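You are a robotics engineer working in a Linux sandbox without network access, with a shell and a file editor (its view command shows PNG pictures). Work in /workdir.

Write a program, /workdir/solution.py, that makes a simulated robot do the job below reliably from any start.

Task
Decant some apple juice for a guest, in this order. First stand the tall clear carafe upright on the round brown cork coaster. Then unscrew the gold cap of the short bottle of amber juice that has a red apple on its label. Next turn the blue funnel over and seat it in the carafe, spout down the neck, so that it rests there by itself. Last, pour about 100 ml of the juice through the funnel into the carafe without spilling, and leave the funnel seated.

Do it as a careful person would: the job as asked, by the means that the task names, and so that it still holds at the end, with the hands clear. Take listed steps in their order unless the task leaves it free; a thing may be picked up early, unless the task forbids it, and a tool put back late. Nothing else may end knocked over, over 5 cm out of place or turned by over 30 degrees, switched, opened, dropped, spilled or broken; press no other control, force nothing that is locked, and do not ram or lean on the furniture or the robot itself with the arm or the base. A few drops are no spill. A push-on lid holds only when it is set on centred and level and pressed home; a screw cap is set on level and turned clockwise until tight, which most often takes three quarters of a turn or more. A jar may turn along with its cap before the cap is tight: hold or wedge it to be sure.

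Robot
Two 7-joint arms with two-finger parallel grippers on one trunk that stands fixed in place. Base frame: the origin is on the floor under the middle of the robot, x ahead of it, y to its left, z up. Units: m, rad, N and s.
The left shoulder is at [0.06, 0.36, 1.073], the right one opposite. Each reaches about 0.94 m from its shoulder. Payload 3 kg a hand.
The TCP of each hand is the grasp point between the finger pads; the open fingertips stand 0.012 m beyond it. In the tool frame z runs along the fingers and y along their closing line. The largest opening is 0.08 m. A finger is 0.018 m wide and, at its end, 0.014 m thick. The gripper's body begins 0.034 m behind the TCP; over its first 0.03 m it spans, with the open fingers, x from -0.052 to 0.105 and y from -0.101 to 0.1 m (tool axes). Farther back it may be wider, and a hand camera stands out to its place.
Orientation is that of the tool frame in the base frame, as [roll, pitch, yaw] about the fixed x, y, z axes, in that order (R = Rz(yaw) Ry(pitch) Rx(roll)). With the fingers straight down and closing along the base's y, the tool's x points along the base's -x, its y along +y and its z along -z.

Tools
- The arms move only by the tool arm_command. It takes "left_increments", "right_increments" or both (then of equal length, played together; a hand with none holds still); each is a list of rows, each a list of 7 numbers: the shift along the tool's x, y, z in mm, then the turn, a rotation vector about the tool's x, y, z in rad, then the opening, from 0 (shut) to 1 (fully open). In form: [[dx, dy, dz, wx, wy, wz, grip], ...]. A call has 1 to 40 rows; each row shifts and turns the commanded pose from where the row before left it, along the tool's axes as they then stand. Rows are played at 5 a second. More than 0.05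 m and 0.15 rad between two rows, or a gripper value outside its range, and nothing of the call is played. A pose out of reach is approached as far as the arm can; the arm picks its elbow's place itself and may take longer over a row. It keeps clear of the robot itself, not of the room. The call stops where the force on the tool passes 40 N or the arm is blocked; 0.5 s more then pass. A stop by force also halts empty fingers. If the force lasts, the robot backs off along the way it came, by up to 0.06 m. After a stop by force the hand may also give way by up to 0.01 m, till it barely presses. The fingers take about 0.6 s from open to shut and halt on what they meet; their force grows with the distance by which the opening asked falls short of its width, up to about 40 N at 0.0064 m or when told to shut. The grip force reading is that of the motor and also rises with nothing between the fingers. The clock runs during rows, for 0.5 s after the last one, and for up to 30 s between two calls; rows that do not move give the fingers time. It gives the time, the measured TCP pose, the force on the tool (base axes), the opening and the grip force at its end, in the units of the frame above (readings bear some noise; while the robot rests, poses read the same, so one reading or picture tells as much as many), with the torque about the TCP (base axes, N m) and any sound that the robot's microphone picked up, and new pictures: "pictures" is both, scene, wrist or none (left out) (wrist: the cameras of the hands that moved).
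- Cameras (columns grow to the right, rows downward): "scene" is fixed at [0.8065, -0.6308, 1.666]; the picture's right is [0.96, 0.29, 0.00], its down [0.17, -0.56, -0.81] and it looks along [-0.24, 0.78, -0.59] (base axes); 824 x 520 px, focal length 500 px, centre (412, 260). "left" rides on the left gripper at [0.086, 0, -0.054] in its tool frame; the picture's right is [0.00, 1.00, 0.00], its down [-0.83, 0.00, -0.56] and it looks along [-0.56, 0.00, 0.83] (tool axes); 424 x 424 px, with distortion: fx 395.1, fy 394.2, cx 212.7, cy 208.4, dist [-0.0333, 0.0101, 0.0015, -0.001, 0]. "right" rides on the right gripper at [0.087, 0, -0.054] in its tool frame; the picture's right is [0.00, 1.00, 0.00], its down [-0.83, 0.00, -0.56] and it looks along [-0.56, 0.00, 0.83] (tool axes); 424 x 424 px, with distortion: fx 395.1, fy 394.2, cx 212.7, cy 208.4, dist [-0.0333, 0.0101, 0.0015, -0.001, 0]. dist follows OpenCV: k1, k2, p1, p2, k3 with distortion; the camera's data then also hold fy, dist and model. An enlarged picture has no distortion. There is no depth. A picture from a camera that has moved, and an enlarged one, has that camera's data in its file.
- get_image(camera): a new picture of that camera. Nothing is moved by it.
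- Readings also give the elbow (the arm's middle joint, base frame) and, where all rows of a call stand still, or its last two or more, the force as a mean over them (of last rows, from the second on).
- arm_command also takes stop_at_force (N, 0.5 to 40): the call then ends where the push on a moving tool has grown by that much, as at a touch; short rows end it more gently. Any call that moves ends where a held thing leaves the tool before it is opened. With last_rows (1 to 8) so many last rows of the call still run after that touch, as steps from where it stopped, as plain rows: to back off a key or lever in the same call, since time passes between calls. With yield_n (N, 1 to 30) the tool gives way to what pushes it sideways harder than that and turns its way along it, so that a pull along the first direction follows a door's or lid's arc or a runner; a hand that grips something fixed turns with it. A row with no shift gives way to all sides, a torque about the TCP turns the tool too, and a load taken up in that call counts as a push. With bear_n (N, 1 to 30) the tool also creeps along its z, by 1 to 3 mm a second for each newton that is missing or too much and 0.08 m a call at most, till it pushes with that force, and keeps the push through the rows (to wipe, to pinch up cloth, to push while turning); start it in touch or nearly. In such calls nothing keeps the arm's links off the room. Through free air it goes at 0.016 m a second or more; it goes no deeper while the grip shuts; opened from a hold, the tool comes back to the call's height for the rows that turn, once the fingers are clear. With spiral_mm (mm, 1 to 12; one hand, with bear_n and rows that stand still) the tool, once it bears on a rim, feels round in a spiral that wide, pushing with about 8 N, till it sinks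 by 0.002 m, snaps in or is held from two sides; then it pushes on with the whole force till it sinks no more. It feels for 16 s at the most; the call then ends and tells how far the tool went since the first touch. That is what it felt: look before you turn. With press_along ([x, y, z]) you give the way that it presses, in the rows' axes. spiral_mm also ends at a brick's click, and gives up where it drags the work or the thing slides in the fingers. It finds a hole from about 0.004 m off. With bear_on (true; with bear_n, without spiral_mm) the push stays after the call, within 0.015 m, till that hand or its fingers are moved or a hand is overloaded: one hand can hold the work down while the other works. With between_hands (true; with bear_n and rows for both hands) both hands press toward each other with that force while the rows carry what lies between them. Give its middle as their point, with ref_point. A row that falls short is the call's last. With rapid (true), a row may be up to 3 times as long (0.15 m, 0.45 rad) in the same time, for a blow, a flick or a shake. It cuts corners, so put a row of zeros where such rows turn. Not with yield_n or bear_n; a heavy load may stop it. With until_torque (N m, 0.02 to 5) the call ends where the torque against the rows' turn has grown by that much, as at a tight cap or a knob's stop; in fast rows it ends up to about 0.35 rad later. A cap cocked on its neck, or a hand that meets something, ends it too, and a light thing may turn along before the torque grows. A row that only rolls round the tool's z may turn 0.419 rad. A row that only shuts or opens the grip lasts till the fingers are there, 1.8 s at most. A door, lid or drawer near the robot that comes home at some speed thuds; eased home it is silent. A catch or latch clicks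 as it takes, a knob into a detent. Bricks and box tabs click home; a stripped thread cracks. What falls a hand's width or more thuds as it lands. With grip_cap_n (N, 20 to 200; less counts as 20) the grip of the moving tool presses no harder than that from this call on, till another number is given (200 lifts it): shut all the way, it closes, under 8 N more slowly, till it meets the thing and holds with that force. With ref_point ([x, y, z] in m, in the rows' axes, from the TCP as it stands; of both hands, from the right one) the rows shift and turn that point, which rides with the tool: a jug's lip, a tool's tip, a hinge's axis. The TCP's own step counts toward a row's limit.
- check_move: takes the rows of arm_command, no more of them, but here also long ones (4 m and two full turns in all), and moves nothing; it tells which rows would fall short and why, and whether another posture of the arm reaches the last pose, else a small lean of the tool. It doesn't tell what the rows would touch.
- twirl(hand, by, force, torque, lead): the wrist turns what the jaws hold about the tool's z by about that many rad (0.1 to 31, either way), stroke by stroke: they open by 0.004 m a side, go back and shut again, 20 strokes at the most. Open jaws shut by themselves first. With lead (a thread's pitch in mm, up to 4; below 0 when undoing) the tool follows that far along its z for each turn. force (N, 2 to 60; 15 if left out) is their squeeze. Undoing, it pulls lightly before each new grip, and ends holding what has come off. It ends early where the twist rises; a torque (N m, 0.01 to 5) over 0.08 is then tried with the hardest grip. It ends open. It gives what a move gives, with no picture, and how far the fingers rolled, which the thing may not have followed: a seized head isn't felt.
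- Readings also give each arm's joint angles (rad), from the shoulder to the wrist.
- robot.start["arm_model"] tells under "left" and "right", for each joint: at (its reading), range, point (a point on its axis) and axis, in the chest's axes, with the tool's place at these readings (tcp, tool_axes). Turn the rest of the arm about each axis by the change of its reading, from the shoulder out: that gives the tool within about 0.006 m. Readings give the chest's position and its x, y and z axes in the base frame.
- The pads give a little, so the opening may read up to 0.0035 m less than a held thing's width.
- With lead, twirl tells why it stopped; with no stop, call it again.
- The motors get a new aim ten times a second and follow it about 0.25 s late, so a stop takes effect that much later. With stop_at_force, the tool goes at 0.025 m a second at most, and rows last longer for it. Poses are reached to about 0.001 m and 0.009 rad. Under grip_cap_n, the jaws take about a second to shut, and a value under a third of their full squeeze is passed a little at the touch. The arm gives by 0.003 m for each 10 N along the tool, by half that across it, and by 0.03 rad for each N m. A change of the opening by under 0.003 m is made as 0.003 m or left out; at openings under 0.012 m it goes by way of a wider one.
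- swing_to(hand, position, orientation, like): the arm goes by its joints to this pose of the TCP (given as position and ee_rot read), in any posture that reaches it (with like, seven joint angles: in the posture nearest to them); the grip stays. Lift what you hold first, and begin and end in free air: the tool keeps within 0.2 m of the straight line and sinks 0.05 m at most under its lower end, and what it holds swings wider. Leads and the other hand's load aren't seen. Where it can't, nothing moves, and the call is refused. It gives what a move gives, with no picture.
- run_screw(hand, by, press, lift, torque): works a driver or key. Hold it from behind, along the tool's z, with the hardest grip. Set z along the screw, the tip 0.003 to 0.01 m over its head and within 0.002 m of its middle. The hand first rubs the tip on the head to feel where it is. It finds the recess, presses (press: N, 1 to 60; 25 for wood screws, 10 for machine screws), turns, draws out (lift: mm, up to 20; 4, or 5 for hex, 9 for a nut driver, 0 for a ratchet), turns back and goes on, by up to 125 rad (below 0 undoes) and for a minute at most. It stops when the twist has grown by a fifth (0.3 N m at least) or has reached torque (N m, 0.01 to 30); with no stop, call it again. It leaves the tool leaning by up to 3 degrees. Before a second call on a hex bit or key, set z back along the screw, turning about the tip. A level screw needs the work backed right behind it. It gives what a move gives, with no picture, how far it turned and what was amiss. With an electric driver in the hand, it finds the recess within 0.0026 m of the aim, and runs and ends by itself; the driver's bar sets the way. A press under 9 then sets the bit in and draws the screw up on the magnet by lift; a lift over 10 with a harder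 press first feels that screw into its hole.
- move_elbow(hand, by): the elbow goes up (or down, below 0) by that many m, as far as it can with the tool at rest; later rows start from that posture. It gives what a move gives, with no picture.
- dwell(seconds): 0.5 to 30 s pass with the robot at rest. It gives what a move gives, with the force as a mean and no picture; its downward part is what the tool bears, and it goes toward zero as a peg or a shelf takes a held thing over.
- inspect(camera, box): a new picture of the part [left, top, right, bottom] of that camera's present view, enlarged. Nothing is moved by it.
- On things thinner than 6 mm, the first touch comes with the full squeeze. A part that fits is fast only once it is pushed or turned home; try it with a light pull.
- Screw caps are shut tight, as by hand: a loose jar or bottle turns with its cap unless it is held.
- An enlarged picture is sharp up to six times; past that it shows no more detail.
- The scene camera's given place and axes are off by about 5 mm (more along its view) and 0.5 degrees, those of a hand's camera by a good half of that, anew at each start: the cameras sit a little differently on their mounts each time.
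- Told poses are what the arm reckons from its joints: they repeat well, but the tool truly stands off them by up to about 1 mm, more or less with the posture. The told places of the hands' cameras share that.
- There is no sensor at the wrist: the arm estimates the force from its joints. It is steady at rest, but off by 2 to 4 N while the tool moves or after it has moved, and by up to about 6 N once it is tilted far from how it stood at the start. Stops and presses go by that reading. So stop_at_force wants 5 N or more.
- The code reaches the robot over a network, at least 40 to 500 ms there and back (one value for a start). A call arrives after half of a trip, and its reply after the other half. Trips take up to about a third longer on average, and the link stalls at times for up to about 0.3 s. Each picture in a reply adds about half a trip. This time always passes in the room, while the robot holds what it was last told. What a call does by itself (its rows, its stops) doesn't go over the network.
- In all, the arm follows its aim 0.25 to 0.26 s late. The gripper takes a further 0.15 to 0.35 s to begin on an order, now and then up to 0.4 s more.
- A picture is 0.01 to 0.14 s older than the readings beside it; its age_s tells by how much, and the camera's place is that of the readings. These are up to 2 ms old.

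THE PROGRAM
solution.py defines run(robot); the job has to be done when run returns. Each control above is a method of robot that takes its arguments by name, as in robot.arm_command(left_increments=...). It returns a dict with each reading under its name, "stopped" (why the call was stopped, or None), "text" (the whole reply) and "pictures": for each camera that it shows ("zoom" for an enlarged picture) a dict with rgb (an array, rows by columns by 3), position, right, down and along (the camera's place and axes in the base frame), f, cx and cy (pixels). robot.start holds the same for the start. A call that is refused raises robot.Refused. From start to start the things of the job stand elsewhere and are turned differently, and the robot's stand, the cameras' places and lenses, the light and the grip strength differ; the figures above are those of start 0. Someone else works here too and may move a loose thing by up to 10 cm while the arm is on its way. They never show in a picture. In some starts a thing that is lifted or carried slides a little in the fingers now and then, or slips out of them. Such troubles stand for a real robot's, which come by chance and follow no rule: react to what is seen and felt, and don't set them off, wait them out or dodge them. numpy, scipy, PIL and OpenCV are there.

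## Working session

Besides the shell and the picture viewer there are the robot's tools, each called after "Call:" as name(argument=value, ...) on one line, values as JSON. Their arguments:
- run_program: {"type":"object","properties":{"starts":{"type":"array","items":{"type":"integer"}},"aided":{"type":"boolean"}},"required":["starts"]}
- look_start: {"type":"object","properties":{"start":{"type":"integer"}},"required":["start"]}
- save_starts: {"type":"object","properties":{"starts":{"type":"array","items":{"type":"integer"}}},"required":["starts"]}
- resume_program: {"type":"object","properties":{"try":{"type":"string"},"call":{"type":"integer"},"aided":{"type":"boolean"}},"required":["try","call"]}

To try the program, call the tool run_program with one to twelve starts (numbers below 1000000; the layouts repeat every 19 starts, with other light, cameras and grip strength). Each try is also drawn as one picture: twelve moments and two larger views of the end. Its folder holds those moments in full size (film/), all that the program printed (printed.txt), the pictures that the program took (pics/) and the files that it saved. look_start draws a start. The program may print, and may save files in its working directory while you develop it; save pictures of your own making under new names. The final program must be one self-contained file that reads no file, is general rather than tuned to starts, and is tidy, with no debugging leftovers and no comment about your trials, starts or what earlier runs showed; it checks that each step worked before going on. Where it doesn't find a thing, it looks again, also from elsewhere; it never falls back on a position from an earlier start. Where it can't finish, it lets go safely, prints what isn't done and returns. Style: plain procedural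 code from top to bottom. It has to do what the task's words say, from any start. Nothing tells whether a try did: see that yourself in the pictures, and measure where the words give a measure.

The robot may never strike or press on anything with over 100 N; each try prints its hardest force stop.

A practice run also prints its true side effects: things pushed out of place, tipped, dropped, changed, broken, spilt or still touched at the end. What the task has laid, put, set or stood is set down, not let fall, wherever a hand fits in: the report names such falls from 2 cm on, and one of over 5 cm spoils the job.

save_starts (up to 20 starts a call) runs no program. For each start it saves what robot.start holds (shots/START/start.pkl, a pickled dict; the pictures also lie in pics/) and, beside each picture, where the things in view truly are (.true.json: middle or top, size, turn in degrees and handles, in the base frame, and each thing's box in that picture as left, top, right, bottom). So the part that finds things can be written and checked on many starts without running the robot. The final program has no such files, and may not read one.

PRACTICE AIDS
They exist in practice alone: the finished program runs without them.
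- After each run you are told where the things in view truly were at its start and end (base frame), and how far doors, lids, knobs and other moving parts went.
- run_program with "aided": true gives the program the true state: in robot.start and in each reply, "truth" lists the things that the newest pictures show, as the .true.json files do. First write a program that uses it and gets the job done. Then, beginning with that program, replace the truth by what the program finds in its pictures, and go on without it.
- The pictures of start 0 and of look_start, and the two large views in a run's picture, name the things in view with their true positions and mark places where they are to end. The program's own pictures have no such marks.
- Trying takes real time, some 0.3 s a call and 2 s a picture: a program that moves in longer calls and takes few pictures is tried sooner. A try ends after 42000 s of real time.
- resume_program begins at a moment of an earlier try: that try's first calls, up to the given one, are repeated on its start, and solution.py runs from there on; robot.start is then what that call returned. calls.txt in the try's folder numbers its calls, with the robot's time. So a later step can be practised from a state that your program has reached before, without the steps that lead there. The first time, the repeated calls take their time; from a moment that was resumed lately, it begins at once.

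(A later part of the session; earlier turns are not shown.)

```bash
cd /workdir/dev; wc -l src/*; cat src/e_steps.py
```

```text
  158 src/a_head.py
  166 src/b_plan.py
  200 src/c_see.py
  165 src/d_move.py
  534 src/e_steps.py
   84 src/z_debug.py
 1307 total


# ---------------------------------------------------------------- finding, taking and carrying things

def notice(views, name):
    """Bring a thing's place up to date from the pictures; tells how well they show it, 0 if they don't."""
    height = COUNTER + (.006 + SEAT - .125) * (name == 'turned funnel')
    found = [(*locate(view, name, None, height), view) for view in views]
    for view in views if name in things else []:
        foot, score = locate(view, name, things[name], height)
        found.append((foot, 1.3 * score, view))   # where it is expected, less of it needs to show
    foot, score, view = max(found, key=lambda result: result[1])
    if score < ENOUGH[name]:
        return 0
    if name == 'carafe' and 'coaster' in things and apart(foot, things['coaster']) < .04:
        foot, _ = locate(view, name, foot, COUNTER + .006)
    things[name] = foot
    return score


def take_stock(views):
    """Bring all places up to date; gives the names of the things that the pictures don't show."""
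    funnels = ['funnel', 'turned funnel', 'fallen funnel']
    seen = {name: notice(views, name) for name in ['coaster', 'bottle'] + funnels}
    *others, funnel = sorted(funnels, key=seen.get)
    for name in others:
        things.pop(name, None)
    if seen[funnel] and funnel == 'turned funnel':
        things['carafe'] = things[funnel] - (SEAT - .125) * UP
        return ['bottle'] * (not seen['bottle'])
    seen['carafe'], seen['funnel'] = notice(views, 'carafe'), seen[funnel]
    return [name for name in ('carafe', 'coaster', 'bottle', 'funnel') if not seen[name]]


def survey(robot):
    """Find all things afresh, from more and more places until none is missing. Ends with both arms parked."""
    for hand in sorted(OTHER, key=lambda hand: -abs(tcp(hand)[1, 3] - SHOULDER[hand][1])):
        park(robot, hand)
    views = known['views'] = [look(robot, hand) for hand in OTHER]
    missing = take_stock(views)
    for lookout in LOOKOUTS[2:]:
        if missing:
            look_out(robot, *lookout)
            views.append(look(robot, lookout[0]))
            park(robot, lookout[0])
            missing = take_stock(views)
    if missing:
        raise Setback('not found: ' + ', '.join(missing))


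def either(hand):
    """That hand, or the other one if the last attempt found no way."""
    return OTHER[hand] if known['balked'] % 2 else hand


def take(robot, hand, name, options, legs):
    """Grip a thing from the side, by the best of the options (cost, poses from the grasp on), aiming by sight.

    Gives the poses after the grasp and the last two pictures of the way in."""
    planned, views, opening[hand] = things[name], [], .08
    route = set_out(robot, hand, 'take the ' + name, [(cost, way_in(hand, way[0]) + way[1:]) for cost, way in options],
                    [(besides(), EMPTY)] + [(besides(name), EMPTY)] * 2 + legs)
    for stop in [above(route[1], planned[2] + PROFILE[name][-1][0] + .07)] + route[1:3]:
        move(robot, hand, [shifted(stop, things[name] - planned)])
        views.append(look(robot, hand))
        if not notice(views[-1:], name) or apart(things[name], planned) > .02:
            raise Setback(f'the {name} is no longer where it was seen')
    grasp = shifted(route[3], things[name] - planned)
    move(robot, hand, [backed(grasp, .05), grasp], step=.015)
    grip(robot, hand, name)
    return route[4:], views[1:]


def transfers(hand, name, grasp, foot):
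    """Options (cost, poses from the grasp on) to carry a thing to a place, set it down and go."""
    for yaw in np.arctan2(grasp[1, 2], grasp[0, 2]) + np.radians([-60, -40, -20, 0, 20, 40, 60]):
        end = side_grasp(name, foot, yaw)
        for cost, way in carries(grasp, end):
            yield cost + .05 * abs(yaw), [grasp] + way + [end] + way_out(hand, end)


def transfer_legs(name):
    return [(besides(name), load_of(name))] * 5 + [(besides(name), EMPTY)] * 2


def fetch(robot, hand, name, places):
    """Grip a thing so that it can be carried to one of the places (cost, foot); gives that place."""
    options = [(price + cost + .05 * abs(yaw), way) for price, foot in places for yaw in YAWS
               for cost, way in transfers(hand, name, side_grasp(name, things[name], yaw), foot)]
    way, _ = take(robot, hand, name, options, transfer_legs(name))
    return min((foot for _, foot in places), key=lambda foot: apart(foot, way[4][:3, 3]))


def carry(robot, hand, name, foot):
    """Carry the held thing to just over a place; gives the pose that sets it down there."""
    start = tcp(hand)
    start[2, 3] = trail[hand][0][2, 3]
    options = [(cost, [tcp(hand)] + way[1:]) for cost, way in transfers(hand, name, start, foot)]
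    route = set_out(robot, hand, 'carry the ' + name, options, transfer_legs(name))
    move(robot, hand, route[1:5], step=.015, arc=.08)
    return route[5]


# ---------------------------------------------------------------- the carafe

def stand_carafe(robot):
    """One hand looks at the coaster from close by and brings the carafe; the other watches whether it has moved."""
    hand = either('right')
    notice([look(robot, OTHER[hand])], 'coaster')
    from_afar = things['coaster']
    watch(robot, hand, from_afar, besides(), .5 * INWARD[hand], 1.2)
    if not notice([look(robot, hand)], 'coaster'):
        raise Setback('the coaster is no longer where it was seen')
    target = things['coaster']
    bias = (target - from_afar) * (apart(target, from_afar) < .015)
    park(robot, hand)
    fetch(robot, hand, 'carafe', [(0, target + .006 * UP)])
    for _ in range(4):
        end = carry(robot, hand, 'carafe', target + .006 * UP)
        if not notice([look(robot, OTHER[hand])], 'coaster') or apart(things['coaster'] + bias, target) < .012:
            break
        target = things['coaster'] + bias
    set_down(robot, hand, end)
    things['carafe'] = target + .006 * UP
    withdraw(robot, hand)


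# ---------------------------------------------------------------- the cap

def cap_grasps(hand, foot):
    """Ways down onto the cap of a bottle that stands there."""
    grasps = [aim(foot + .191 * UP, yaw, np.pi / 2) for yaw in np.radians(np.arange(0, 360, 45))]
    homeward = .07 * unit((SHOULDER[hand] - foot) * [1, 1, 0])
    return [[aloft(hand, shifted(grasp, homeward)), raised(grasp, .06), grasp] for grasp in grasps]


def cap_legs():
    """On the cap the hand needs room to spin."""
    sweep = np.array([(*(.09 * heading(angle))[:2], -.058, .024) for angle in np.radians(np.arange(0, 360, 20))])
    return [(besides(), EMPTY), (besides('bottle'), sweep)]


def cap_places():
    """Places (cost, foot, hand) where that hand can turn the cap while the other holds the bottle, the best first."""
    here, places = things.pop('bottle'), []
    spots = [(0, here)] + [(cost + .15 + apart(spot, here), spot) for cost, spot in free_spots(.04)
                           if -.22 < spot[1] < .42]
    for hand, holder in OTHER.items():
        turning, _ = rate(hand, [way for _, foot in spots for way in cap_grasps(hand, foot)], cap_legs(), alone=True)
        holding, _ = rate(holder, [way_in(holder, side_grasp('bottle', foot, yaw)) for _, foot in spots for yaw in YAWS[2:-2]],
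                          [(besides(), EMPTY)] * 3, alone=True)
        ease = np.minimum(turning.reshape(len(spots), -1).max(1), holding.reshape(len(spots), -1).max(1))
        places += [(cost - min(score, .8), foot, hand) for (cost, foot), score in zip(spots, ease) if score > .3]
    things['bottle'] = here
    return sorted(places, key=lambda place: place[0])


def shift_bottle(robot, places):
    """Stand the bottle at one of the places (cost, foot)."""
    hand = either('left')
    spot = fetch(robot, hand, 'bottle', places)
    set_down(robot, hand, carry(robot, hand, 'bottle', spot))
    things['bottle'] = spot
    withdraw(robot, hand)


def unscrew_cap(robot, hand):
    planned = things['bottle']
    route = set_out(robot, hand, 'reach the cap', [(0, way) for way in cap_grasps(hand, planned)], cap_legs(), alone=True)
    opening[hand] = .056
    move(robot, hand, route[1:2])
    if not notice([look(robot, hand)], 'bottle') or apart(things['bottle'], planned) > .015:
        raise Setback('the cap is not where the other hand holds the bottle')
    grasp = shifted(route[2], things['bottle'] - planned)
    move(robot, hand, [raised(grasp, .03), grasp], step=.012)
    wrist = joints(hand)[6]
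    for _ in range(3):
        state.update(robot.twirl(hand=hand, by=-6.3, force=40, lead=-3))
        if 'come off' in (state['stopped'] or ''):
            break
    else:
        raise Setback('the cap does not come off')
    opening[hand], known['cap off'] = 0, True
    if move(robot, hand, [raised(tcp(hand), .025)], step=.005, stop_at_force=12):
        known['cap off'] = False
        raise Setback('the cap still hangs on the bottle')
    tools, _, directions = chain(hand, joints(hand)[None])
    unwind = np.clip(wrist - joints(hand)[6], -.6, .6) * np.sign(directions[0, 6] @ tools[0, :3, 2])
    move(robot, hand, [raised(tcp(hand), .02) @ pose(turn(unwind * UP), 0)])


def lay_cap_down(robot, hand):
    now, options = tcp(hand), []
    yaw = np.arctan2(now[1, 0], now[0, 0])
    spots = [(cost + sum(max(0, .18 - apart(spot, foot)) for foot in things.values())
              + .3 * apart(spot, now[:3, 3]) - spot[0], spot) for cost, spot in free_spots(.025)
             if apart(spot, SHOULDER[hand]) < .7]
    for cost, spot in spots:
        for turned, height in lattice((-1, 0, 1), (now[2, 3], COUNTER + .33)):
            end = aim(spot + (.015 + LIFT) * UP, yaw + turned, np.pi / 2)
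            options.append((cost + .03 * abs(turned) + height, [now, above(now, height), above(end, height), end]))
    route = set_out(robot, hand, 'lay the cap down', options, [(besides('bottle'), EMPTY)] + [(besides(), EMPTY)] * 2)
    move(robot, hand, route[1:])
    set_down(robot, hand, raised(route[-1], -LIFT), .056)
    things['cap'] = np.array([*route[-1][:2, 3], COUNTER])
    withdraw(robot, hand)


def uncap_bottle(robot):
    """One hand holds the bottle on the counter and the other turns; first the bottle is brought where both reach it."""
    places = cap_places()[known['balked'] // 2:]
    if not places or places[0][1] is not things['bottle']:
        return shift_bottle(robot, [(cost, foot) for cost, foot, _ in places[:6] if foot is not things['bottle']])
    hand = places[0][2]
    take(robot, OTHER[hand], 'bottle', [(0, [side_grasp('bottle', things['bottle'], yaw)]) for yaw in YAWS], [])
    unscrew_cap(robot, hand)
    try:
        lay_cap_down(robot, hand)
    except NoWay:
        move(robot, hand, [aloft(hand, shifted(tcp(hand), [-.05, -.25 * INWARD[hand], 0]))])
    jaws(robot, OTHER[hand], .08)
    withdraw(robot, OTHER[hand])
    if not opening[hand]:   # the holding arm was in the way
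        park(robot, OTHER[hand])
        lay_cap_down(robot, hand)


# ---------------------------------------------------------------- the funnel

def rim_grasp(mouth, yaw, roll):
    """A pinch on the near wall of a funnel whose mouth is up, with the fingers along the wall."""
    return aim(mouth - .0478 * heading(yaw) - .018 * UP, yaw, np.radians(55), roll)


def rim_grasps(hand, mouth, axis, yaws):
    """Ways to pinch the funnel's wall; axis points toward the spout."""
    lean = align(-UP, axis)
    grasps = [pose(lean, mouth - lean @ mouth) @ rim_grasp(mouth, yaw, roll)
              for yaw in yaws for roll in (-np.pi / 2, np.pi / 2)]
    return [[aloft(hand, backed(grasp, .07)), backed(grasp, .07), grasp] for grasp in grasps]


def turn_funnel(robot):
    """Take the funnel by its spout with the right hand and turn it mouth up where the left one reaches it."""
    foot = things['funnel']
    mouths = lattice(known['edge'] + np.array([.03, .1, .15]), np.arange(-.2, .21, .08), COUNTER + np.array([.245, .31, .38, .5]))
    scores, _ = rate('left', [way for mouth in mouths for way in rim_grasps('left', mouth, -UP, YAWS - np.pi / 4)],
                     [(besides('funnel'), EMPTY)] * 2, alone=True)
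    ease = np.mean(scores.reshape(len(mouths), -1) > .7, 1)
    options = []
    for mouth, share in zip(mouths[ease > .25], ease[ease > .25]):
        price = mouth[2] - mouth[0] + .5 * apart(mouth, foot) - min(share, .5)
        for yaw in YAWS[3:]:
            grasp = side_grasp('funnel', foot, yaw)
            for shown in YAWS[9:-1]:
                for roll in (-np.pi, np.pi):
                    turning = [backed(aim(mouth - .095 * UP, shown, 0, part * roll), .003) for part in (0, .5, 1)]
                    options.append((price + .05 * abs(yaw), [grasp, above(grasp, mouth[2] - .095)] + turning
                                    + way_out('right', backed(turning[-1], .03))))
    rest = besides('funnel')
    way, _ = take(robot, 'right', 'funnel', options, [(rest, load_of('funnel'))] * 4 + [(rest, EMPTY)] * 2)
    mouth = way[3][:3, 3] + .003 * way[3][:3, 2] + .095 * UP
    watch(robot, 'left', mouth, {**rest, 'turned funnel': mouth - .125 * UP}, -.9, .75)
    move(robot, 'right', way[:4], step=.025, arc=.14)
    return mouth


def seat_options(start, in_hand, yaws):
    """Options (cost, poses) to lift the pinched funnel, right it, bring it over the carafe and lower it in.

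    in_hand is the funnel's frame (at its mouth, z up) in the tool frame."""
    seat, upright = things['carafe'] + SEAT * UP, start @ in_hand
    upright = align(upright[:3, 2], UP) @ upright[:3, :3]
    for yaw in yaws:
        seated = pose(turn(yaw * UP) @ upright, seat) @ np.linalg.inv(in_hand)
        for lean in (0, .25, .5):
            axes = turn(lean * unit(np.cross(seated[:3, 2], UP))) @ turn(yaw * UP) @ upright
            over = pose(axes, things['carafe'] + .275 * UP + .125 * axes[:, 2]) @ np.linalg.inv(in_hand)
            height = max(start[2, 3], over[2, 3])
            for early in (0, 1):
                righted = pose(turn((early - 1) * yaw * UP) @ over[:3, :3], [*start[:2, 3], height])
                yield .02 * (abs(yaw) + early) + .5 * lean, [
                    start, above(start, height - .06), righted, above(over, height), over, seated, backed(seated, .05)]


def see_funnel(view, mouth, axis):
    mouth, axis, score = fit_funnel(view, mouth, axis)
    if score < .3:
        raise Setback('the funnel is not where it should be in the hand')
    return mouth, axis


def funnel_in(tool, mouth, axis):
    return np.linalg.inv(tool) @ pose(align(-UP, axis), mouth)


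def pinch_funnel(robot, hand, view, mouth, axis):
    """Pinch the wall of the funnel in the picture, away from its tab, so that it can be seated from there.

    Gives its frame in the tool frame."""
    tab, rest, options = align(axis, -UP) @ tab_direction(view, mouth, axis), besides('fallen funnel'), []
    ways = rim_grasps(hand, mouth, axis, CIRCLE[heading(CIRCLE) @ tab > -.8])
    for way, score in zip(ways, rate(hand, ways, [(rest, EMPTY)] * 2)[0]):
        if score > .2:
            options += [(cost - score, way + onward[1:])
                        for cost, onward in seat_options(way[-1], funnel_in(way[-1], mouth, axis), CIRCLE[::2])]
    route = set_out(robot, hand, 'pinch the funnel', options,
                    [(rest, EMPTY)] * 6 + [(besides('fallen funnel', 'carafe'), EMPTY)] * 2, alone=True)
    opening[hand] = .036
    move(robot, hand, route[1:2])
    move(robot, hand, route[2:3], step=.012)
    jaws(robot, hand, 0, grip_cap_n=20)
    if not holding(hand) or state[hand + '_grip_width'] > .011:
        raise Setback(f'the {hand} hand did not get hold of the funnel')
    return funnel_in(tcp(hand), mouth, axis)


def hand_funnel_over(robot, mouth):
    """Pass the turned funnel from the right hand to the left; gives its frame in the left tool frame."""
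    things.pop('funnel')
    view = look(robot, 'left')
    mouth, axis = see_funnel(view, mouth, -UP)
    in_hand = pinch_funnel(robot, 'left', view, mouth, axis)
    jaws(robot, 'right', .06)
    things['turned funnel'] = mouth - .125 * UP
    park(robot, 'right')
    things.pop('turned funnel')
    return in_hand


def insert_funnel(robot, hand, in_hand):
    """Lower the pinched funnel into the carafe while the other hand's camera watches both, and let go."""
    watcher = OTHER[hand]
    for attempt in range(4):
        route = set_out(robot, hand, 'seat the funnel', list(seat_options(tcp(hand), in_hand, CIRCLE)),
                        [(besides(), EMPTY)] * 4 + [(besides('carafe'), EMPTY)] * 2)
        over, seated = route[4:6]
        if attempt and difference(tcp(hand), over)[0] < .02:
            break
        move(robot, hand, route[1:5], step=.02, arc=.1)
        obstacles = {**besides(), 'turned funnel': things['carafe'] + .275 * UP}
        watch(robot, watcher, things['carafe'] + .3 * UP, obstacles, 1.2 * INWARD[watcher], .7)
        view, funnel = look(robot, watcher), tcp(hand) @ in_hand
        in_hand = funnel_in(tcp(hand), *see_funnel(view, funnel[:3, 3], -funnel[:3, 2]))
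        if not notice([view], 'carafe'):
            raise Setback('the carafe is not under the funnel')
    move(robot, hand, [over, blend(over, seated, .85)], step=.012, arc=.06)
    move(robot, hand, [seated], step=.003, stop_at_force=6)
    jaws(robot, hand, .03)
    things['turned funnel'] = things['carafe'] + (SEAT - .125) * UP
    withdraw(robot, hand)


def right_funnel(robot, hand, lying):
    """Pick the funnel that lies along this yaw up by its spout and stand it on its mouth again."""
    foot, rest, options = things['fallen funnel'], besides('fallen funnel'), []
    grasp = aim(foot + LYING_MOUTH * UP, lying, np.pi / 2 + LYING_DIP)
    grasp = backed(shifted(grasp, GRIP['funnel'][0] * grasp[:3, 0]), .003)
    spots = [(cost + apart(spot, foot) + 2 * max(0, spot[1]) + 2 * max(0, .2 - apart(spot, things['carafe'])) - spot[0], spot)
             for cost, spot in free_spots(.06, 'fallen funnel')]
    for cost, spot in sorted(spots, key=lambda place: place[0])[:8]:
        for yaw, lap, height in lattice(YAWS[::2], (0, 2 * np.pi), (.14, .4)):
            end, over = side_grasp('funnel', spot, yaw), above(grasp, COUNTER + height)
            swung = [aim(over[:3, 3] + share * (spot + height * UP - over[:3, 3]), lying + share * (yaw + lap - lying), np.pi / 2)
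                     for share in (.33, .67, 1)]
            options.append((cost + height, [aloft(hand, backed(grasp, .1)), backed(grasp, .1), grasp, over, *swung,
                                            raised(end, .045), end] + way_out(hand, end)))
    route = set_out(robot, hand, 'pick the funnel up', options,
                    [(besides(), EMPTY), (rest, EMPTY)] + [(rest, load_of('funnel'))] * 6 + [(rest, EMPTY)] * 2)
    opening[hand] = .05
    move(robot, hand, route[1:2])
    move(robot, hand, route[2:3], step=.005, stop_at_force=10)
    grip(robot, hand, 'funnel')
    things.pop('fallen funnel')
    move(robot, hand, route[3:8], step=.025, arc=.14)
    set_down(robot, hand, route[8])
    withdraw(robot, hand)


def recover_funnel(robot):
    """Take the fallen funnel by its wall and seat it; if its mouth cannot be reached, stand it up first."""
    foot = things['fallen funnel']
    hand = either('left' if foot[1] > 0 else 'right')
    watch(robot, hand, foot, besides(), np.arctan2(*(foot - SHOULDER[hand])[1::-1]), 1.1)
    view = look(robot, hand)
    if not notice([view], 'fallen funnel'):
        raise Setback('the fallen funnel is no longer where it was seen')
    foot = things['fallen funnel']
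    lying = fallen_match(view, foot[None], .001)[1][0]
    park(robot, hand)
    try:
        in_hand = pinch_funnel(robot, hand, view, foot + LYING_MOUTH * UP, aim(foot, lying, LYING_DIP)[:3, 2])
    except NoWay:
        return right_funnel(robot, hand, lying)
    things.pop('fallen funnel')
    insert_funnel(robot, hand, in_hand)


def seat_funnel(robot):
    if 'fallen funnel' in things:
        return recover_funnel(robot)
    insert_funnel(robot, 'left', hand_funnel_over(robot, turn_funnel(robot)))


# ---------------------------------------------------------------- the juice

def juice_volume(level, tilt=0.0, offset=0.0):
    """The ml in the bottle at this tilt if the surface passes through a point at that height and off the axis."""
    heights = np.arange(BOTTLE_INSIDE[0][0], BOTTLE_INSIDE[-1][0], .0002)
    radii = np.interp(heights, *np.transpose(BOTTLE_INSIDE))
    dry = np.clip((offset - (level - heights) / np.tan(max(tilt, 1e-6))) / radii, -1, 1)
    return 200 * np.sum(radii ** 2 * (np.arccos(dry) - dry * np.sqrt(1 - dry ** 2)))


def brim_tilt(volume):
    """The tilt at which so many ml just reach the bottle's lip."""
    tilts = np.radians(np.arange(105, 40, -.25))
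    return np.interp(volume, [juice_volume(BOTTLE_INSIDE[-1][0], tilt, BOTTLE_INSIDE[-1][1]) for tilt in tilts], tilts)


def tipped(mouth, yaw, side, tilt, lip=LIP):
    """The tool's pose that tips the bottle so far to that side, with its lip coming over the funnel's mouth."""
    tool = aim(np.zeros(3), yaw, 0, side * tilt)
    short = np.interp(tilt, [0, .5, .96], [.19, .11, .015])
    over = mouth + (.034 + .06 * np.cos(tilt)) * UP - short * side * heading(yaw - np.pi / 2)
    return shifted(tool, over - tool[:3, :3] @ lip)


def pour_options(mouth):
    """Options (cost, poses from the grasp on) to lift the bottle to the funnel and tip it."""
    for yaw in YAWS:
        grasp = side_grasp('bottle', things['bottle'], yaw)
        for pouring, side in lattice(YAWS[np.abs(YAWS - yaw) < 1.4], (-1, 1)):
            tipping = [tipped(mouth, pouring, side, tilt) for tilt in (0, .5, .96, 1.3, 1.62)]
            lifted = above(grasp, tipping[0][2, 3])
            for near in (0, .08, .16):
                halfway = shifted(blend(lifted, tipping[0], .5), [-near, 0, 0])
                cost = .05 * (abs(yaw) + abs(pouring)) + near + .5 * difference(lifted, tipping[0])[0]
                yield cost, [grasp, lifted, halfway] + tipping


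def lip_in_hand(view, hand, lip, sway):
    """Where the held bottle's lip is in the tool frame, going by its collar. A setback if the bottle has slid far."""
    shifts = lattice(np.arange(-.06, .01, .001), (-.002, 0, .002), np.arange(-sway, sway, .001))
    axes, origin = tcp(hand)[:3, :3], tcp(hand)[:3, 3]
    score = edge_match(view, 'warm', .2, origin + (lip + shifts) @ axes.T, axes[:, 0], *COLLAR, .002)
    shift = shifts[np.argmax(score - 2 * np.abs(shifts[:, 0]))]
    if score.max() < .35 or shift[0] < -.022 or abs(state[hand + '_grip_width'] - GRIP['bottle'][1]) > .003:
        raise Setback('the bottle has slid too far in the hand')
    return lip + shift


def tip_bottle(robot, hand, tool_at, volume, goal):
    """Tip the bottle over the funnel for long enough that it runs down from volume to goal, and right it."""
    brim, full = brim_tilt(volume), brim_tilt(goal - 32 - .08 * (volume - goal))
    tilts = [*np.linspace(.96, brim, 7)[1:], *np.linspace(brim, full, 7)[1:], *[full] * 22, *np.linspace(full, .96, 7)[1:]]
    play(robot, hand, [tool_at(tilt) for tilt in tilts])


def juice_left(robot, hand):
    """Draw the open hand back from the bottle and read the ml in it."""
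    grasp, views = side_grasp('bottle', things['bottle'], np.arctan2(*tcp(hand)[1::-1, 2])), []
    move(robot, hand, [backed(tcp(hand), .07)], step=.012)
    for height in (.055, .1):
        move(robot, hand, [raised(backed(grasp, .07), height)], step=.015)
        views.append(look(robot, hand))
    notice(views[:1], 'bottle')
    move(robot, hand, way_in(hand, grasp)[:1])
    return juice_volume(juice_level(views, things['bottle']))


def pour_juice(robot):
    """One hand pours; the other one's camera watches the funnel and the bottle's lip."""
    hand = either('left' if things['bottle'][1] > things['carafe'][1] - .1 else 'right')
    watcher = OTHER[hand]
    watch(robot, watcher, things['turned funnel'] + .2 * UP, besides(), 1.05 * INWARD[watcher], .6, .42)
    if not notice([look(robot, watcher)], 'turned funnel'):
        raise Setback('the funnel is no longer where it was seen')
    mouth = things['turned funnel'] + .125 * UP
    legs = [(besides('bottle'), load_of('bottle'))] * 3 + [(besides('bottle', 'turned funnel'), EMPTY)] * 4
    way, views = take(robot, hand, 'bottle', list(pour_options(mouth)), legs)
    volume = juice_volume(juice_level(views, things['bottle']))
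    goal = known.setdefault('to remain', volume - PORTION)
    known['to pour'] = volume - goal
    if known['to pour'] < SHORTFALL:
        return let_go(robot, hand)
    move(robot, hand, way[:3], step=.02)
    view = look(robot, watcher)
    if not notice([view], 'turned funnel') or apart(things['turned funnel'], mouth) > .01:
        raise Setback('the funnel is no longer where it was seen')
    yaw, side = np.arctan2(*way[2][1::-1, 2]), np.sign(way[4][:3, 0] @ way[2][:3, 1])
    lip = lip_in_hand(view, hand, LIP, .02)
    move(robot, hand, [tipped(mouth, yaw, side, tilt, lip) for tilt in (0, .5, .96)], step=.02, arc=.1)
    lip_in_hand(look(robot, watcher), hand, lip, .004)
    tip_bottle(robot, hand, lambda tilt: tipped(mouth, yaw, side, tilt, lip), volume, goal)
    put_back(robot, hand)
    known['to pour'] = juice_left(robot, hand) - goal


# ---------------------------------------------------------------- the job

def left_to_do():
    """The steps that are still open, in their order."""
    standing = 'turned funnel' in things or {'carafe', 'coaster'} <= set(things) and apart(
        things['carafe'], things['coaster']) < (.02 if known['cap off'] else .013)
    steps = [(standing, stand_carafe, 'stand the carafe on the coaster'),
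             (known['cap off'], uncap_bottle, 'unscrew the cap'),
             ('turned funnel' in things, seat_funnel, 'seat the funnel in the carafe'),
             (known.get('to pour', PORTION) < SHORTFALL, pour_juice, 'pour the juice')]
    return [(action, words) for done, action, words in steps if not done]


def run(robot):
    state.update(robot.start)
    pictures = {hand: robot.get_image(camera=hand)['pictures'][hand] for hand in OTHER}
    for hand, picture in pictures.items():
        eye_shift[hand] = calibrate(picture, hand)
    known['edge'] = np.mean([counter_edge(prepare(picture, hand)) for hand, picture in pictures.items()])
    for _ in range(20):
        try:
            survey(robot)
            if not left_to_do():
                break
            left_to_do()[0][0](robot)
            known['balked'] = 0
        except (Setback, robot.Refused) as why:
            print('Setback:', why)
            known['balked'] += isinstance(why, NoWay)
            for hand in sorted(OTHER, key=lambda hand: -tcp(hand)[2, 3]):
                let_go(robot, hand)
    if left_to_do():
        print('Not done:', '; '.join(words for _, words in left_to_do()))
    else:
        print(f"Done: about {PORTION - known['to pour']:.0f} ml poured")
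```

```bash
cd /workdir/dev; cat src/a_head.py src/d_move.py
```

```text
"""Decant apple juice: carafe onto the coaster, cap off, funnel into the carafe, pour 100 ml."""
import cv2
import numpy as np
from scipy.ndimage import map_coordinates
from scipy.spatial.transform import Rotation

UP = np.array([0.0, 0.0, 1.0])
OTHER = {'left': 'right', 'right': 'left'}
INWARD = {'left': -1, 'right': 1}   # the sign of a yaw toward the other arm's side
SHOULDER = {'left': np.array([.06, .36, 1.073]), 'right': np.array([.06, -.36, 1.073])}
COUNTER = 0.92   # height of the counter top
HOVER = 1.42     # a hand at this height is well above everything on the counter
LIFT = 0.025     # things are carried this far above the counter
YAWS = np.radians(np.arange(-90, 91, 15))
CIRCLE = np.radians(np.arange(-180, 180, 15))

# The things as solids of revolution: (height, radius) from the foot up.
PROFILE = {
    'carafe': [(0, .049), (.113, .049), (.185, .026), (.205, .026), (.25, .037)],
    'coaster': [(0, .05), (.006, .05)],
    'bottle': [(0, .03), (.108, .03), (.163, .0155), (.196, .0155)],
    'cap': [(0, .0155), (.02, .0155)],
    'funnel': [(0, .0575), (.008, .0575), (.075, .0085), (.125, .006)],
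    'turned funnel': [(0, .006), (.05, .0085), (.117, .0575), (.125, .0575)],
    'fallen funnel': [(0, .115), (.02, .115), (.11, .05)],
}
# Where each is gripped from the side: the height, and the width that the jaws then read.
GRIP = {'carafe': (.197, .055), 'bottle': (.08, .058), 'funnel': (.095, .0174)}
JAW_STIFFNESS = 6250.0   # N for each m that the opening asked falls short of a thing's width
BOTTLE_INSIDE = [(.004, .0278), (.108, .0278), (.163, .0104), (.193, .0104)]
COLLAR = (-.0232, .0158), (-.0208, .0158)   # the ring that the cap leaves behind, from the lip
LIP = np.array([.113, 0, .003])   # the middle of the gripped bottle's lip in the tool frame
LYING_MOUTH, LYING_DIP = .0555, .42   # the fallen funnel: the height of its mouth's middle, and how its axis dips
SEAT = .2895     # height of the seated funnel's mouth above the carafe's foot
PORTION = 100.0  # ml
SHORTFALL = 12.0   # with so many ml missing, more is poured
# How well a picture has to match for a thing to count as seen.
ENOUGH = {'carafe': .42, 'coaster': .35, 'bottle': .33, 'funnel': .2, 'turned funnel': .3, 'fallen funnel': .3}
# Views over the counter: hand, the y that it looks at, yaw. Each hand's first is where it is parked.
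LOOKOUTS = [('left', .22, -.4), ('right', -.08, .55), ('left', .05, 0), ('right', -.25, 0), ('left', .45, 0),
            ('right', .1, .9)]

# The hand as spheres (x, y, z, radius) in the tool frame, and the radii of spheres along the forearm.
HAND = np.array([(0, side * y, z, r) for side in (-1, 1) for y, z, r in [
    (.048, -.002, .015), (.053, -.024, .016), (.086, -.05, .022), (.02, -.06, .028), (.058, -.06, .028),
    (.075, -.09, .032), (.055, -.125, .035)]] + [
    (-.036, 0, -.055, .018), (-.036, 0, -.072, .018), (.093, 0, -.065, .022), (.06, 0, -.083, .014),
    (0, 0, -.095, .04), (0, 0, -.135, .048), (0, 0, -.19, .05), (0, 0, -.245, .05)])
FOREARM = np.array([.06, .056, .04, .06, .06, .08])
EMPTY = np.zeros((0, 4))
EYE, EYE_DIP = np.array([.086, 0, -.054]), .597   # the hand camera's place on the tool and its angle to it

state = {}                                # the newest readings
things = {}                               # name: where its foot stands
known = {'cap off': False, 'balked': 0}   # what has been found out and done so far
opening = {'left': .08, 'right': .08}     # what the jaws were last told
trail = {'left': [], 'right': []}         # the poses passed since the hand took what it holds
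eye_shift = {'left': np.zeros(3), 'right': np.zeros(3)}
chance = np.random.default_rng(0)


class Setback(Exception):
    """Something did not go as planned; the step may be tried again."""


class NoWay(Setback):
    """An arm cannot do something without coming too near a thing or its own limits."""


# ---------------------------------------------------------------- geometry

def pose(axes, position):
    frame = np.eye(4)
    frame[:3, :3], frame[:3, 3] = axes, position
    return frame


def turn(vector):
    return Rotation.from_rotvec(vector).as_matrix()


def turn_of(axes):
    return Rotation.from_matrix(axes).as_rotvec()


def unit(vector):
    return vector / (np.linalg.norm(vector, axis=-1, keepdims=True) + 1e-12)


def align(a, b):
    """The least turn that takes one direction to another."""
    return turn(np.arctan2(np.linalg.norm(np.cross(a, b)), a @ b) * unit(np.cross(a, b)))


def apart(a, b):
    """The level distance between two places."""
    return np.linalg.norm((a - b)[..., :2], axis=-1)


def heading(yaw):
    return np.stack([np.cos(yaw), np.sin(yaw), np.zeros_like(yaw)], -1)


def lattice(*ranges):
    return np.stack(np.meshgrid(*ranges, indexing='ij'), -1).reshape(-1, len(ranges)).astype(float)


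def shifted(frame, by):
    return pose(frame[:3, :3], frame[:3, 3] + by)


def raised(frame, by):
    return shifted(frame, by * UP)


def backed(frame, by):
    return shifted(frame, -by * frame[:3, 2])


def above(frame, height=HOVER):
    return raised(frame, max(0, height - frame[2, 3]))


def aloft(hand, frame):
    """The pose taken high up, and as far toward the shoulder as the arm's reach then needs."""
    arm = backed(above(frame), .21)[:3, 3] - SHOULDER[hand]
    excess = max(0, np.linalg.norm(arm[:2]) - np.sqrt(max(.1, .69 ** 2 - arm[2] ** 2)))
    return shifted(above(frame), -excess * unit(arm * [1, 1, 0]))


def aim(position, yaw, pitch=0.0, roll=0.0):
    """The tool pointing along yaw and down by pitch; without roll its camera is on top."""
    z = np.cos(pitch) * heading(yaw) - np.sin(pitch) * UP
    y = heading(yaw - np.pi / 2)
    return pose(np.column_stack([np.cross(y, z), y, z]) @ turn(roll * UP), position)


def gaze(target, yaw, pitch, distance):
    """The tool pose at which the hand's camera looks at the target along yaw and down by pitch."""
    tool = aim(backed(aim(target, yaw, pitch), distance)[:3, 3], yaw, pitch + EYE_DIP, np.pi)
    return shifted(tool, -tool[:3, :3] @ EYE)


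def blend(a, b, share):
    return pose(a[:3, :3] @ turn(share * turn_of(a[:3, :3].T @ b[:3, :3])), a[:3, 3] + share * (b - a)[:3, 3])


def difference(a, b):
    """The distance and the angle between two poses."""
    return np.linalg.norm((b - a)[:3, 3]), np.linalg.norm(turn_of(a[:3, :3].T @ b[:3, :3]))


def tcp(hand):
    return pose(Rotation.from_euler('xyz', state[hand + '_ee_rot']).as_matrix(), state[hand + '_position'])


def joints(hand):
    return np.array(state[hand + '_joint angles'])


# ---------------------------------------------------------------- moving

def rows_for(hand, frames):
    steps = [np.linalg.inv(a) @ b for a, b in zip([tcp(hand)] + frames, frames)]
    return [[*(1000 * step[:3, 3]).tolist(), *turn_of(step[:3, :3]).tolist(), opening[hand] / .08] for step in steps]


def play(robot, hand, frames, **options):
    """Play one row for each pose. Tells whether a touch that was asked for ended them; other stops are setbacks."""
    rows = rows_for(hand, frames)
    for first in range(0, len(rows), 40):
        state.update(robot.arm_command(**{hand + '_increments': rows[first:first + 40]}, **options))
        if state['stopped'] and 'as much as was asked' in state['stopped']:
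            return True
        if state['stopped']:
            raise Setback(state['stopped'])
    return False


def move(robot, hand, goals, step=.03, arc=.12, **options):
    """Go straight from pose to pose and check the arrival. Tells whether a touch that was asked for came first."""
    frames = [tcp(hand)]
    for goal in goals:
        distance, angle = difference(frames[-1], goal)
        count = 1 + int(max(distance / step, angle / arc))
        frames += [blend(frames[-1], goal, k / count) for k in range(1, count + 1)]
    if trail[hand]:
        trail[hand] += goals
    touched = play(robot, hand, frames[1:], **options)
    distance, angle = difference(tcp(hand), frames[-1])
    if not touched and (distance > .01 or angle > .08):
        raise Setback(f'the {hand} arm fell short of where it was sent')
    return touched


def jaws(robot, hand, width, **options):
    opening[hand], trail[hand] = width, []
    play(robot, hand, [tcp(hand)] * 3, **options)


def holding(hand):
    return state[hand + '_gripper_force'] > 1.5 and .0015 < state[hand + '_grip_width'] < .075


def nip(robot, hand, width):
    """Find the opening near that width at which the jaws press with a few newtons."""
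    for _ in range(8):
        jaws(robot, hand, width + .005, grip_cap_n=200)   # the jaws make no small steps
        jaws(robot, hand, width)
        if 2.6 < state[hand + '_gripper_force'] < 6:
            return
        width -= max(-1, 3.8 - state[hand + '_gripper_force']) / JAW_STIFFNESS


def grip(robot, hand, name):
    if name == 'funnel':   # its tapered spout could shoot out of a hard grip
        nip(robot, hand, GRIP[name][1])
    else:
        jaws(robot, hand, 0, grip_cap_n=200)
    if not holding(hand) or abs(state[hand + '_grip_width'] - GRIP[name][1]) > .005:
        raise Setback(f'the {hand} hand did not get hold of the {name}')
    trail[hand] = [tcp(hand)]


def set_out(robot, hand, purpose, options, legs, alone=False):
    """Pick the best of the options (cost, route) that the arm can follow, go to its beginning and give the route."""
    if options:
        costs, routes = zip(*options)
        scores, leads = rate(hand, routes, legs, alone)
        worth = np.where(scores > .1, scores - costs + chance.uniform(0, .02, len(routes)), -np.inf)
        for _ in range(min(12, np.isfinite(worth).sum())):
            best = worth.argmax()
            route = routes[best]
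            reply = robot.check_move(**{hand + '_increments': rows_for(hand, leads[best] + route[1:])})
            if 'every row is in reach' in reply['text']:
                move(robot, hand, leads[best], step=.04, arc=.14)
                return route
            worth -= .3 * np.mean(np.abs(np.array(routes) - route).max((2, 3)) < .01, 1)
            worth[best] = -np.inf
    raise NoWay(f'the {hand} arm finds no clear way to {purpose}')


def set_down(robot, hand, goal, width=.08):
    """Lower what the hand holds until it bears on its support, which comes early if it has slid, and open."""
    if tcp(hand)[2, 3] > goal[2, 3] + .11:
        move(robot, hand, [raised(goal, .11)], step=.02)
    move(robot, hand, [raised(goal, -.008)], step=.0025, stop_at_force=10)
    play(robot, hand, [raised(tcp(hand), -.001)])
    jaws(robot, hand, width)


def put_back(robot, hand):
    """Bring what the hand holds back the way it came and set it down."""
    first, *passed = trail[hand]
    if not passed:
        return jaws(robot, hand, .08)
    if apart(tcp(hand)[:3, 3], first[:3, 3]) > .005 or difference(tcp(hand), first)[1] > .1:
        last = np.argmin([np.dot(difference(tcp(hand), frame), [1, .1]) for frame in passed])
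        move(robot, hand, [above(frame, first[2, 3] + LIFT) for frame in passed[last::-1]], step=.02)
    set_down(robot, hand, first)


def withdraw(robot, hand):
    """Draw the open hand back from what it is at and take it up."""
    now = tcp(hand)
    homeward = unit((SHOULDER[hand] - now[:3, 3]) * [1, 1, 0])
    options = []
    for back in (0, .045, .075, .11):
        clear = backed(now, back)
        for near, dip in lattice((0, .08, .16), (0, .4)):
            end = pose(turn(dip * np.cross(UP, now[:3, 2])) @ now[:3, :3], clear[:3, 3] + near * homeward)
            options.append((4 * abs(back - .075) + near + dip / 5, [now, clear, aloft(hand, end)]))
    route = set_out(robot, hand, 'draw back', options, [({}, EMPTY), (besides(), EMPTY)])
    move(robot, hand, route[1:2], step=.015)
    move(robot, hand, route[2:])


def let_go(robot, hand):
    """After a setback: put down whatever the hand still holds, open it and take it up."""
    def feel_down():
        centres, radii = spheres(hand, joints(hand)[None])
        depth = (centres[0, :, 2] - radii).min() - COUNTER
        move(robot, hand, [raised(tcp(hand), -depth)], step=.004, stop_at_force=8)

    for action in (lambda: holding(hand) and state.update(robot.dwell(seconds=.8)),
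                   lambda: holding(hand) and trail[hand] and put_back(robot, hand),
                   lambda: holding(hand) and feel_down(),
                   lambda: jaws(robot, hand, .08),
                   lambda: tcp(hand)[2, 3] < HOVER - .02 and withdraw(robot, hand),
                   lambda: tcp(hand)[2, 3] < HOVER - .02 and move(robot, hand, way_out(hand, tcp(hand)), step=.015)):
        try:
            action()
        except (Setback, robot.Refused) as why:
            print('While letting go:', why)


def look(robot, hand):
    return prepare(robot.get_image(camera=hand)['pictures'][hand], hand)


def look_out(robot, hand, y, yaw):
    """Take the hand to where its camera overlooks the counter round y, with the arm in its plain posture."""
    goal = above(gaze(np.array([known['edge'] + .17, y, COUNTER + .16]), yaw, .75, .6))
    if tcp(hand)[2, 3] < HOVER - .02:
        withdraw(robot, hand)
    if np.dot(difference(tcp(hand), goal), [1, .1]) > .02:
        try:
            state.update(robot.swing_to(hand=hand, position=goal[:3, 3].tolist(), like=[0, -.4, 0, 1.6, 0, 2, 0],
                                        orientation=Rotation.from_matrix(goal[:3, :3]).as_euler('xyz').tolist()))
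        except robot.Refused:
            set_out(robot, hand, 'look over the counter', [(0, [goal])], [])


def park(robot, hand):
    look_out(robot, *next(lookout for lookout in LOOKOUTS if lookout[0] == hand))


def watch(robot, hand, target, obstacles, yaw, pitch, nearest=.3):
    """Bring the free hand's camera close to the target, looking about along that yaw and pitch."""
    places = [(.3 * abs(turned) + .5 * abs(dipped) + distance, gaze(target, yaw + turned, pitch + dipped, distance))
              for turned in YAWS[2:-2] for dipped in (-.4, -.2, 0, .2) for distance in nearest + np.array([0, .06, .12])]
    options = [(cost, [aloft(hand, place), place]) for cost, place in places]
    move(robot, hand, set_out(robot, hand, 'get a view', options, [(obstacles, EMPTY)])[1:])
```

```bash
cd /workdir; awk '$1+0>=470 && $1+0<=652' runs/030_start40/log.txt | grep -v notice | cut -c1-250; echo; grep -n Setback runs/030_start40/log.txt | head
```

```text
 471.2 plan left seat the funnel [(0.77, -0.03, 1.31, -30), (0.74, -0.01, 1.24, -30)] [0.5 0.5 0.1 1.3 0.6 1.  0.3]
 479.8 plan right get a view [(0.74, -0.22, 1.33, 68), (0.74, -0.22, 1.33, 68)] [ 0.3 -0.2 -0.2  1.6  0.6  1.5 -1.1]
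 481.9    truth funnel [0.669, -0.124, 1.105] -> [0.794, -0.06, 1.27] tilt 174
 481.9 fit funnel 44 shift [-7.  -1.   3.6] axis [-0.086 -0.053 -0.995] score 0.67 centre [ 0.797 -0.054  1.267] true [0.794, -0.06, 1.27] 174
 481.9 plan left seat the funnel [(0.78, -0.03, 1.31, -23), (0.75, -0.01, 1.23, -23)] [ 0.6  0.6 -0.2  0.8  0.2  1.1  1.5]
 487.8   >> left  [] to go [ 0.6 -0.6  0.1] at [ 0.779 -0.026  1.192] F [2.2, -0.6, 0.1] w 0.0039
 489.4 plan left draw back [(0.58, 0.08, 1.42, -23), (0.58, 0.08, 1.42, -23)] [ 0.7  0.5 -0.2  1.3  0.1  0.7  1.5]
 497.0 plan right draw back [(0.57, -0.26, 1.42, 68), (0.57, -0.26, 1.42, 68)] [ 0.2  0.3 -0.2  1.2  0.7  1.4 -1.2]
 502.6    truth funnel [0.794, -0.06, 1.27] -> [0.809, -0.057, 1.154] tilt 178
 510.6 plan right get a view [(0.67, -0.3, 1.46, 60), (0.67, -0.3, 1.46, 60)] [ 0.3 -0.3 -0.2  1.5  0.4  1.6 -1. ]
 519.0 plan left take the bottle [(0.74, 0.28, 1.0, 14), (0.81, 0.07, 1.25, 0)] [ 0.2 -0.4 -0.   2.  -1.8  0.5 -1.3]
 521.2    truth apple juice bottle cap [0.739, 0.251, 1.107] -> [0.653, 0.46, 0.93] tilt 180
 524.9 plan left draw back [(0.56, 0.24, 1.42, 15), (0.56, 0.24, 1.42, 15)] [ 0.2 -0.2  0.1  2.4 -2.3  0.8 -0.7]
 541.8 plan right get a view [(0.67, -0.3, 1.46, 60), (0.67, -0.3, 1.46, 60)] [ 0.2 -0.3 -0.2  1.5  0.4  1.6 -1. ]
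 550.9 plan left take the bottle [(0.74, 0.25, 1.0, 29), (0.81, 0.08, 1.25, 0)] [ 0.3 -0.2  0.1  1.9 -1.6  1.  -1.4]
 562.0 grip left bottle 0.0577 0 54.3
 562.0 level [53, 54] 0.0955 [0.095, 0.0955] 222 ml
 566.2    truth apple juice bottle [0.739, 0.251, 1.016] -> [0.81, 0.137, 1.211] tilt 0
 566.2 true lip [0.113 0.    0.002] 0
 566.2 lip 55 [0.108 0.002 0.002]
 569.6    truth apple juice bottle [0.81, 0.137, 1.211] -> [0.811, 0.038, 1.232] tilt 55
 569.6 true lip [0.113 0.001 0.001] 55
 569.6 lip 56 [0.106 0.004 0.004]
 586.5   >> left stopped in row 8 (left hand): the force on the tool changed by as much [] to go [-0.3  2.  -7.6] at [0.74  0.246 1.   ] F [3.2, 0.6, -1.3] w 0.0578
 592.2    truth apple juice bottle [0.811, 0.038, 1.232] -> [0.669, 0.22, 1.069] tilt 0
 593.7    truth apple juice bottle [0.669, 0.22, 1.069] -> [0.67, 0.22, 1.116] tilt 0
 597.2 level [57, 58] 0.1445 [0.087, 0.1445] 310 ml
 597.2 to pour 187.2562137767295
 602.4    truth apple juice bottle [0.67, 0.22, 1.116] -> [8.21, -2.093, -59.904] tilt 8

13:Setback: the carafe is no longer where it was seen
65:Setback: the bottle is no longer where it was seen
100:Setback: stopped in row 17 (left hand): the held thing left the tool; the commanded pose is now the measured one
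111:Setback: the funnel is no longer where it was seen
150:Setback: the bottle is no longer where it was seen
204:Setback: not found: bottle
230:Setback: not found: bottle
256:Setback: not found: bottle
282:Setback: not found: bottle
```

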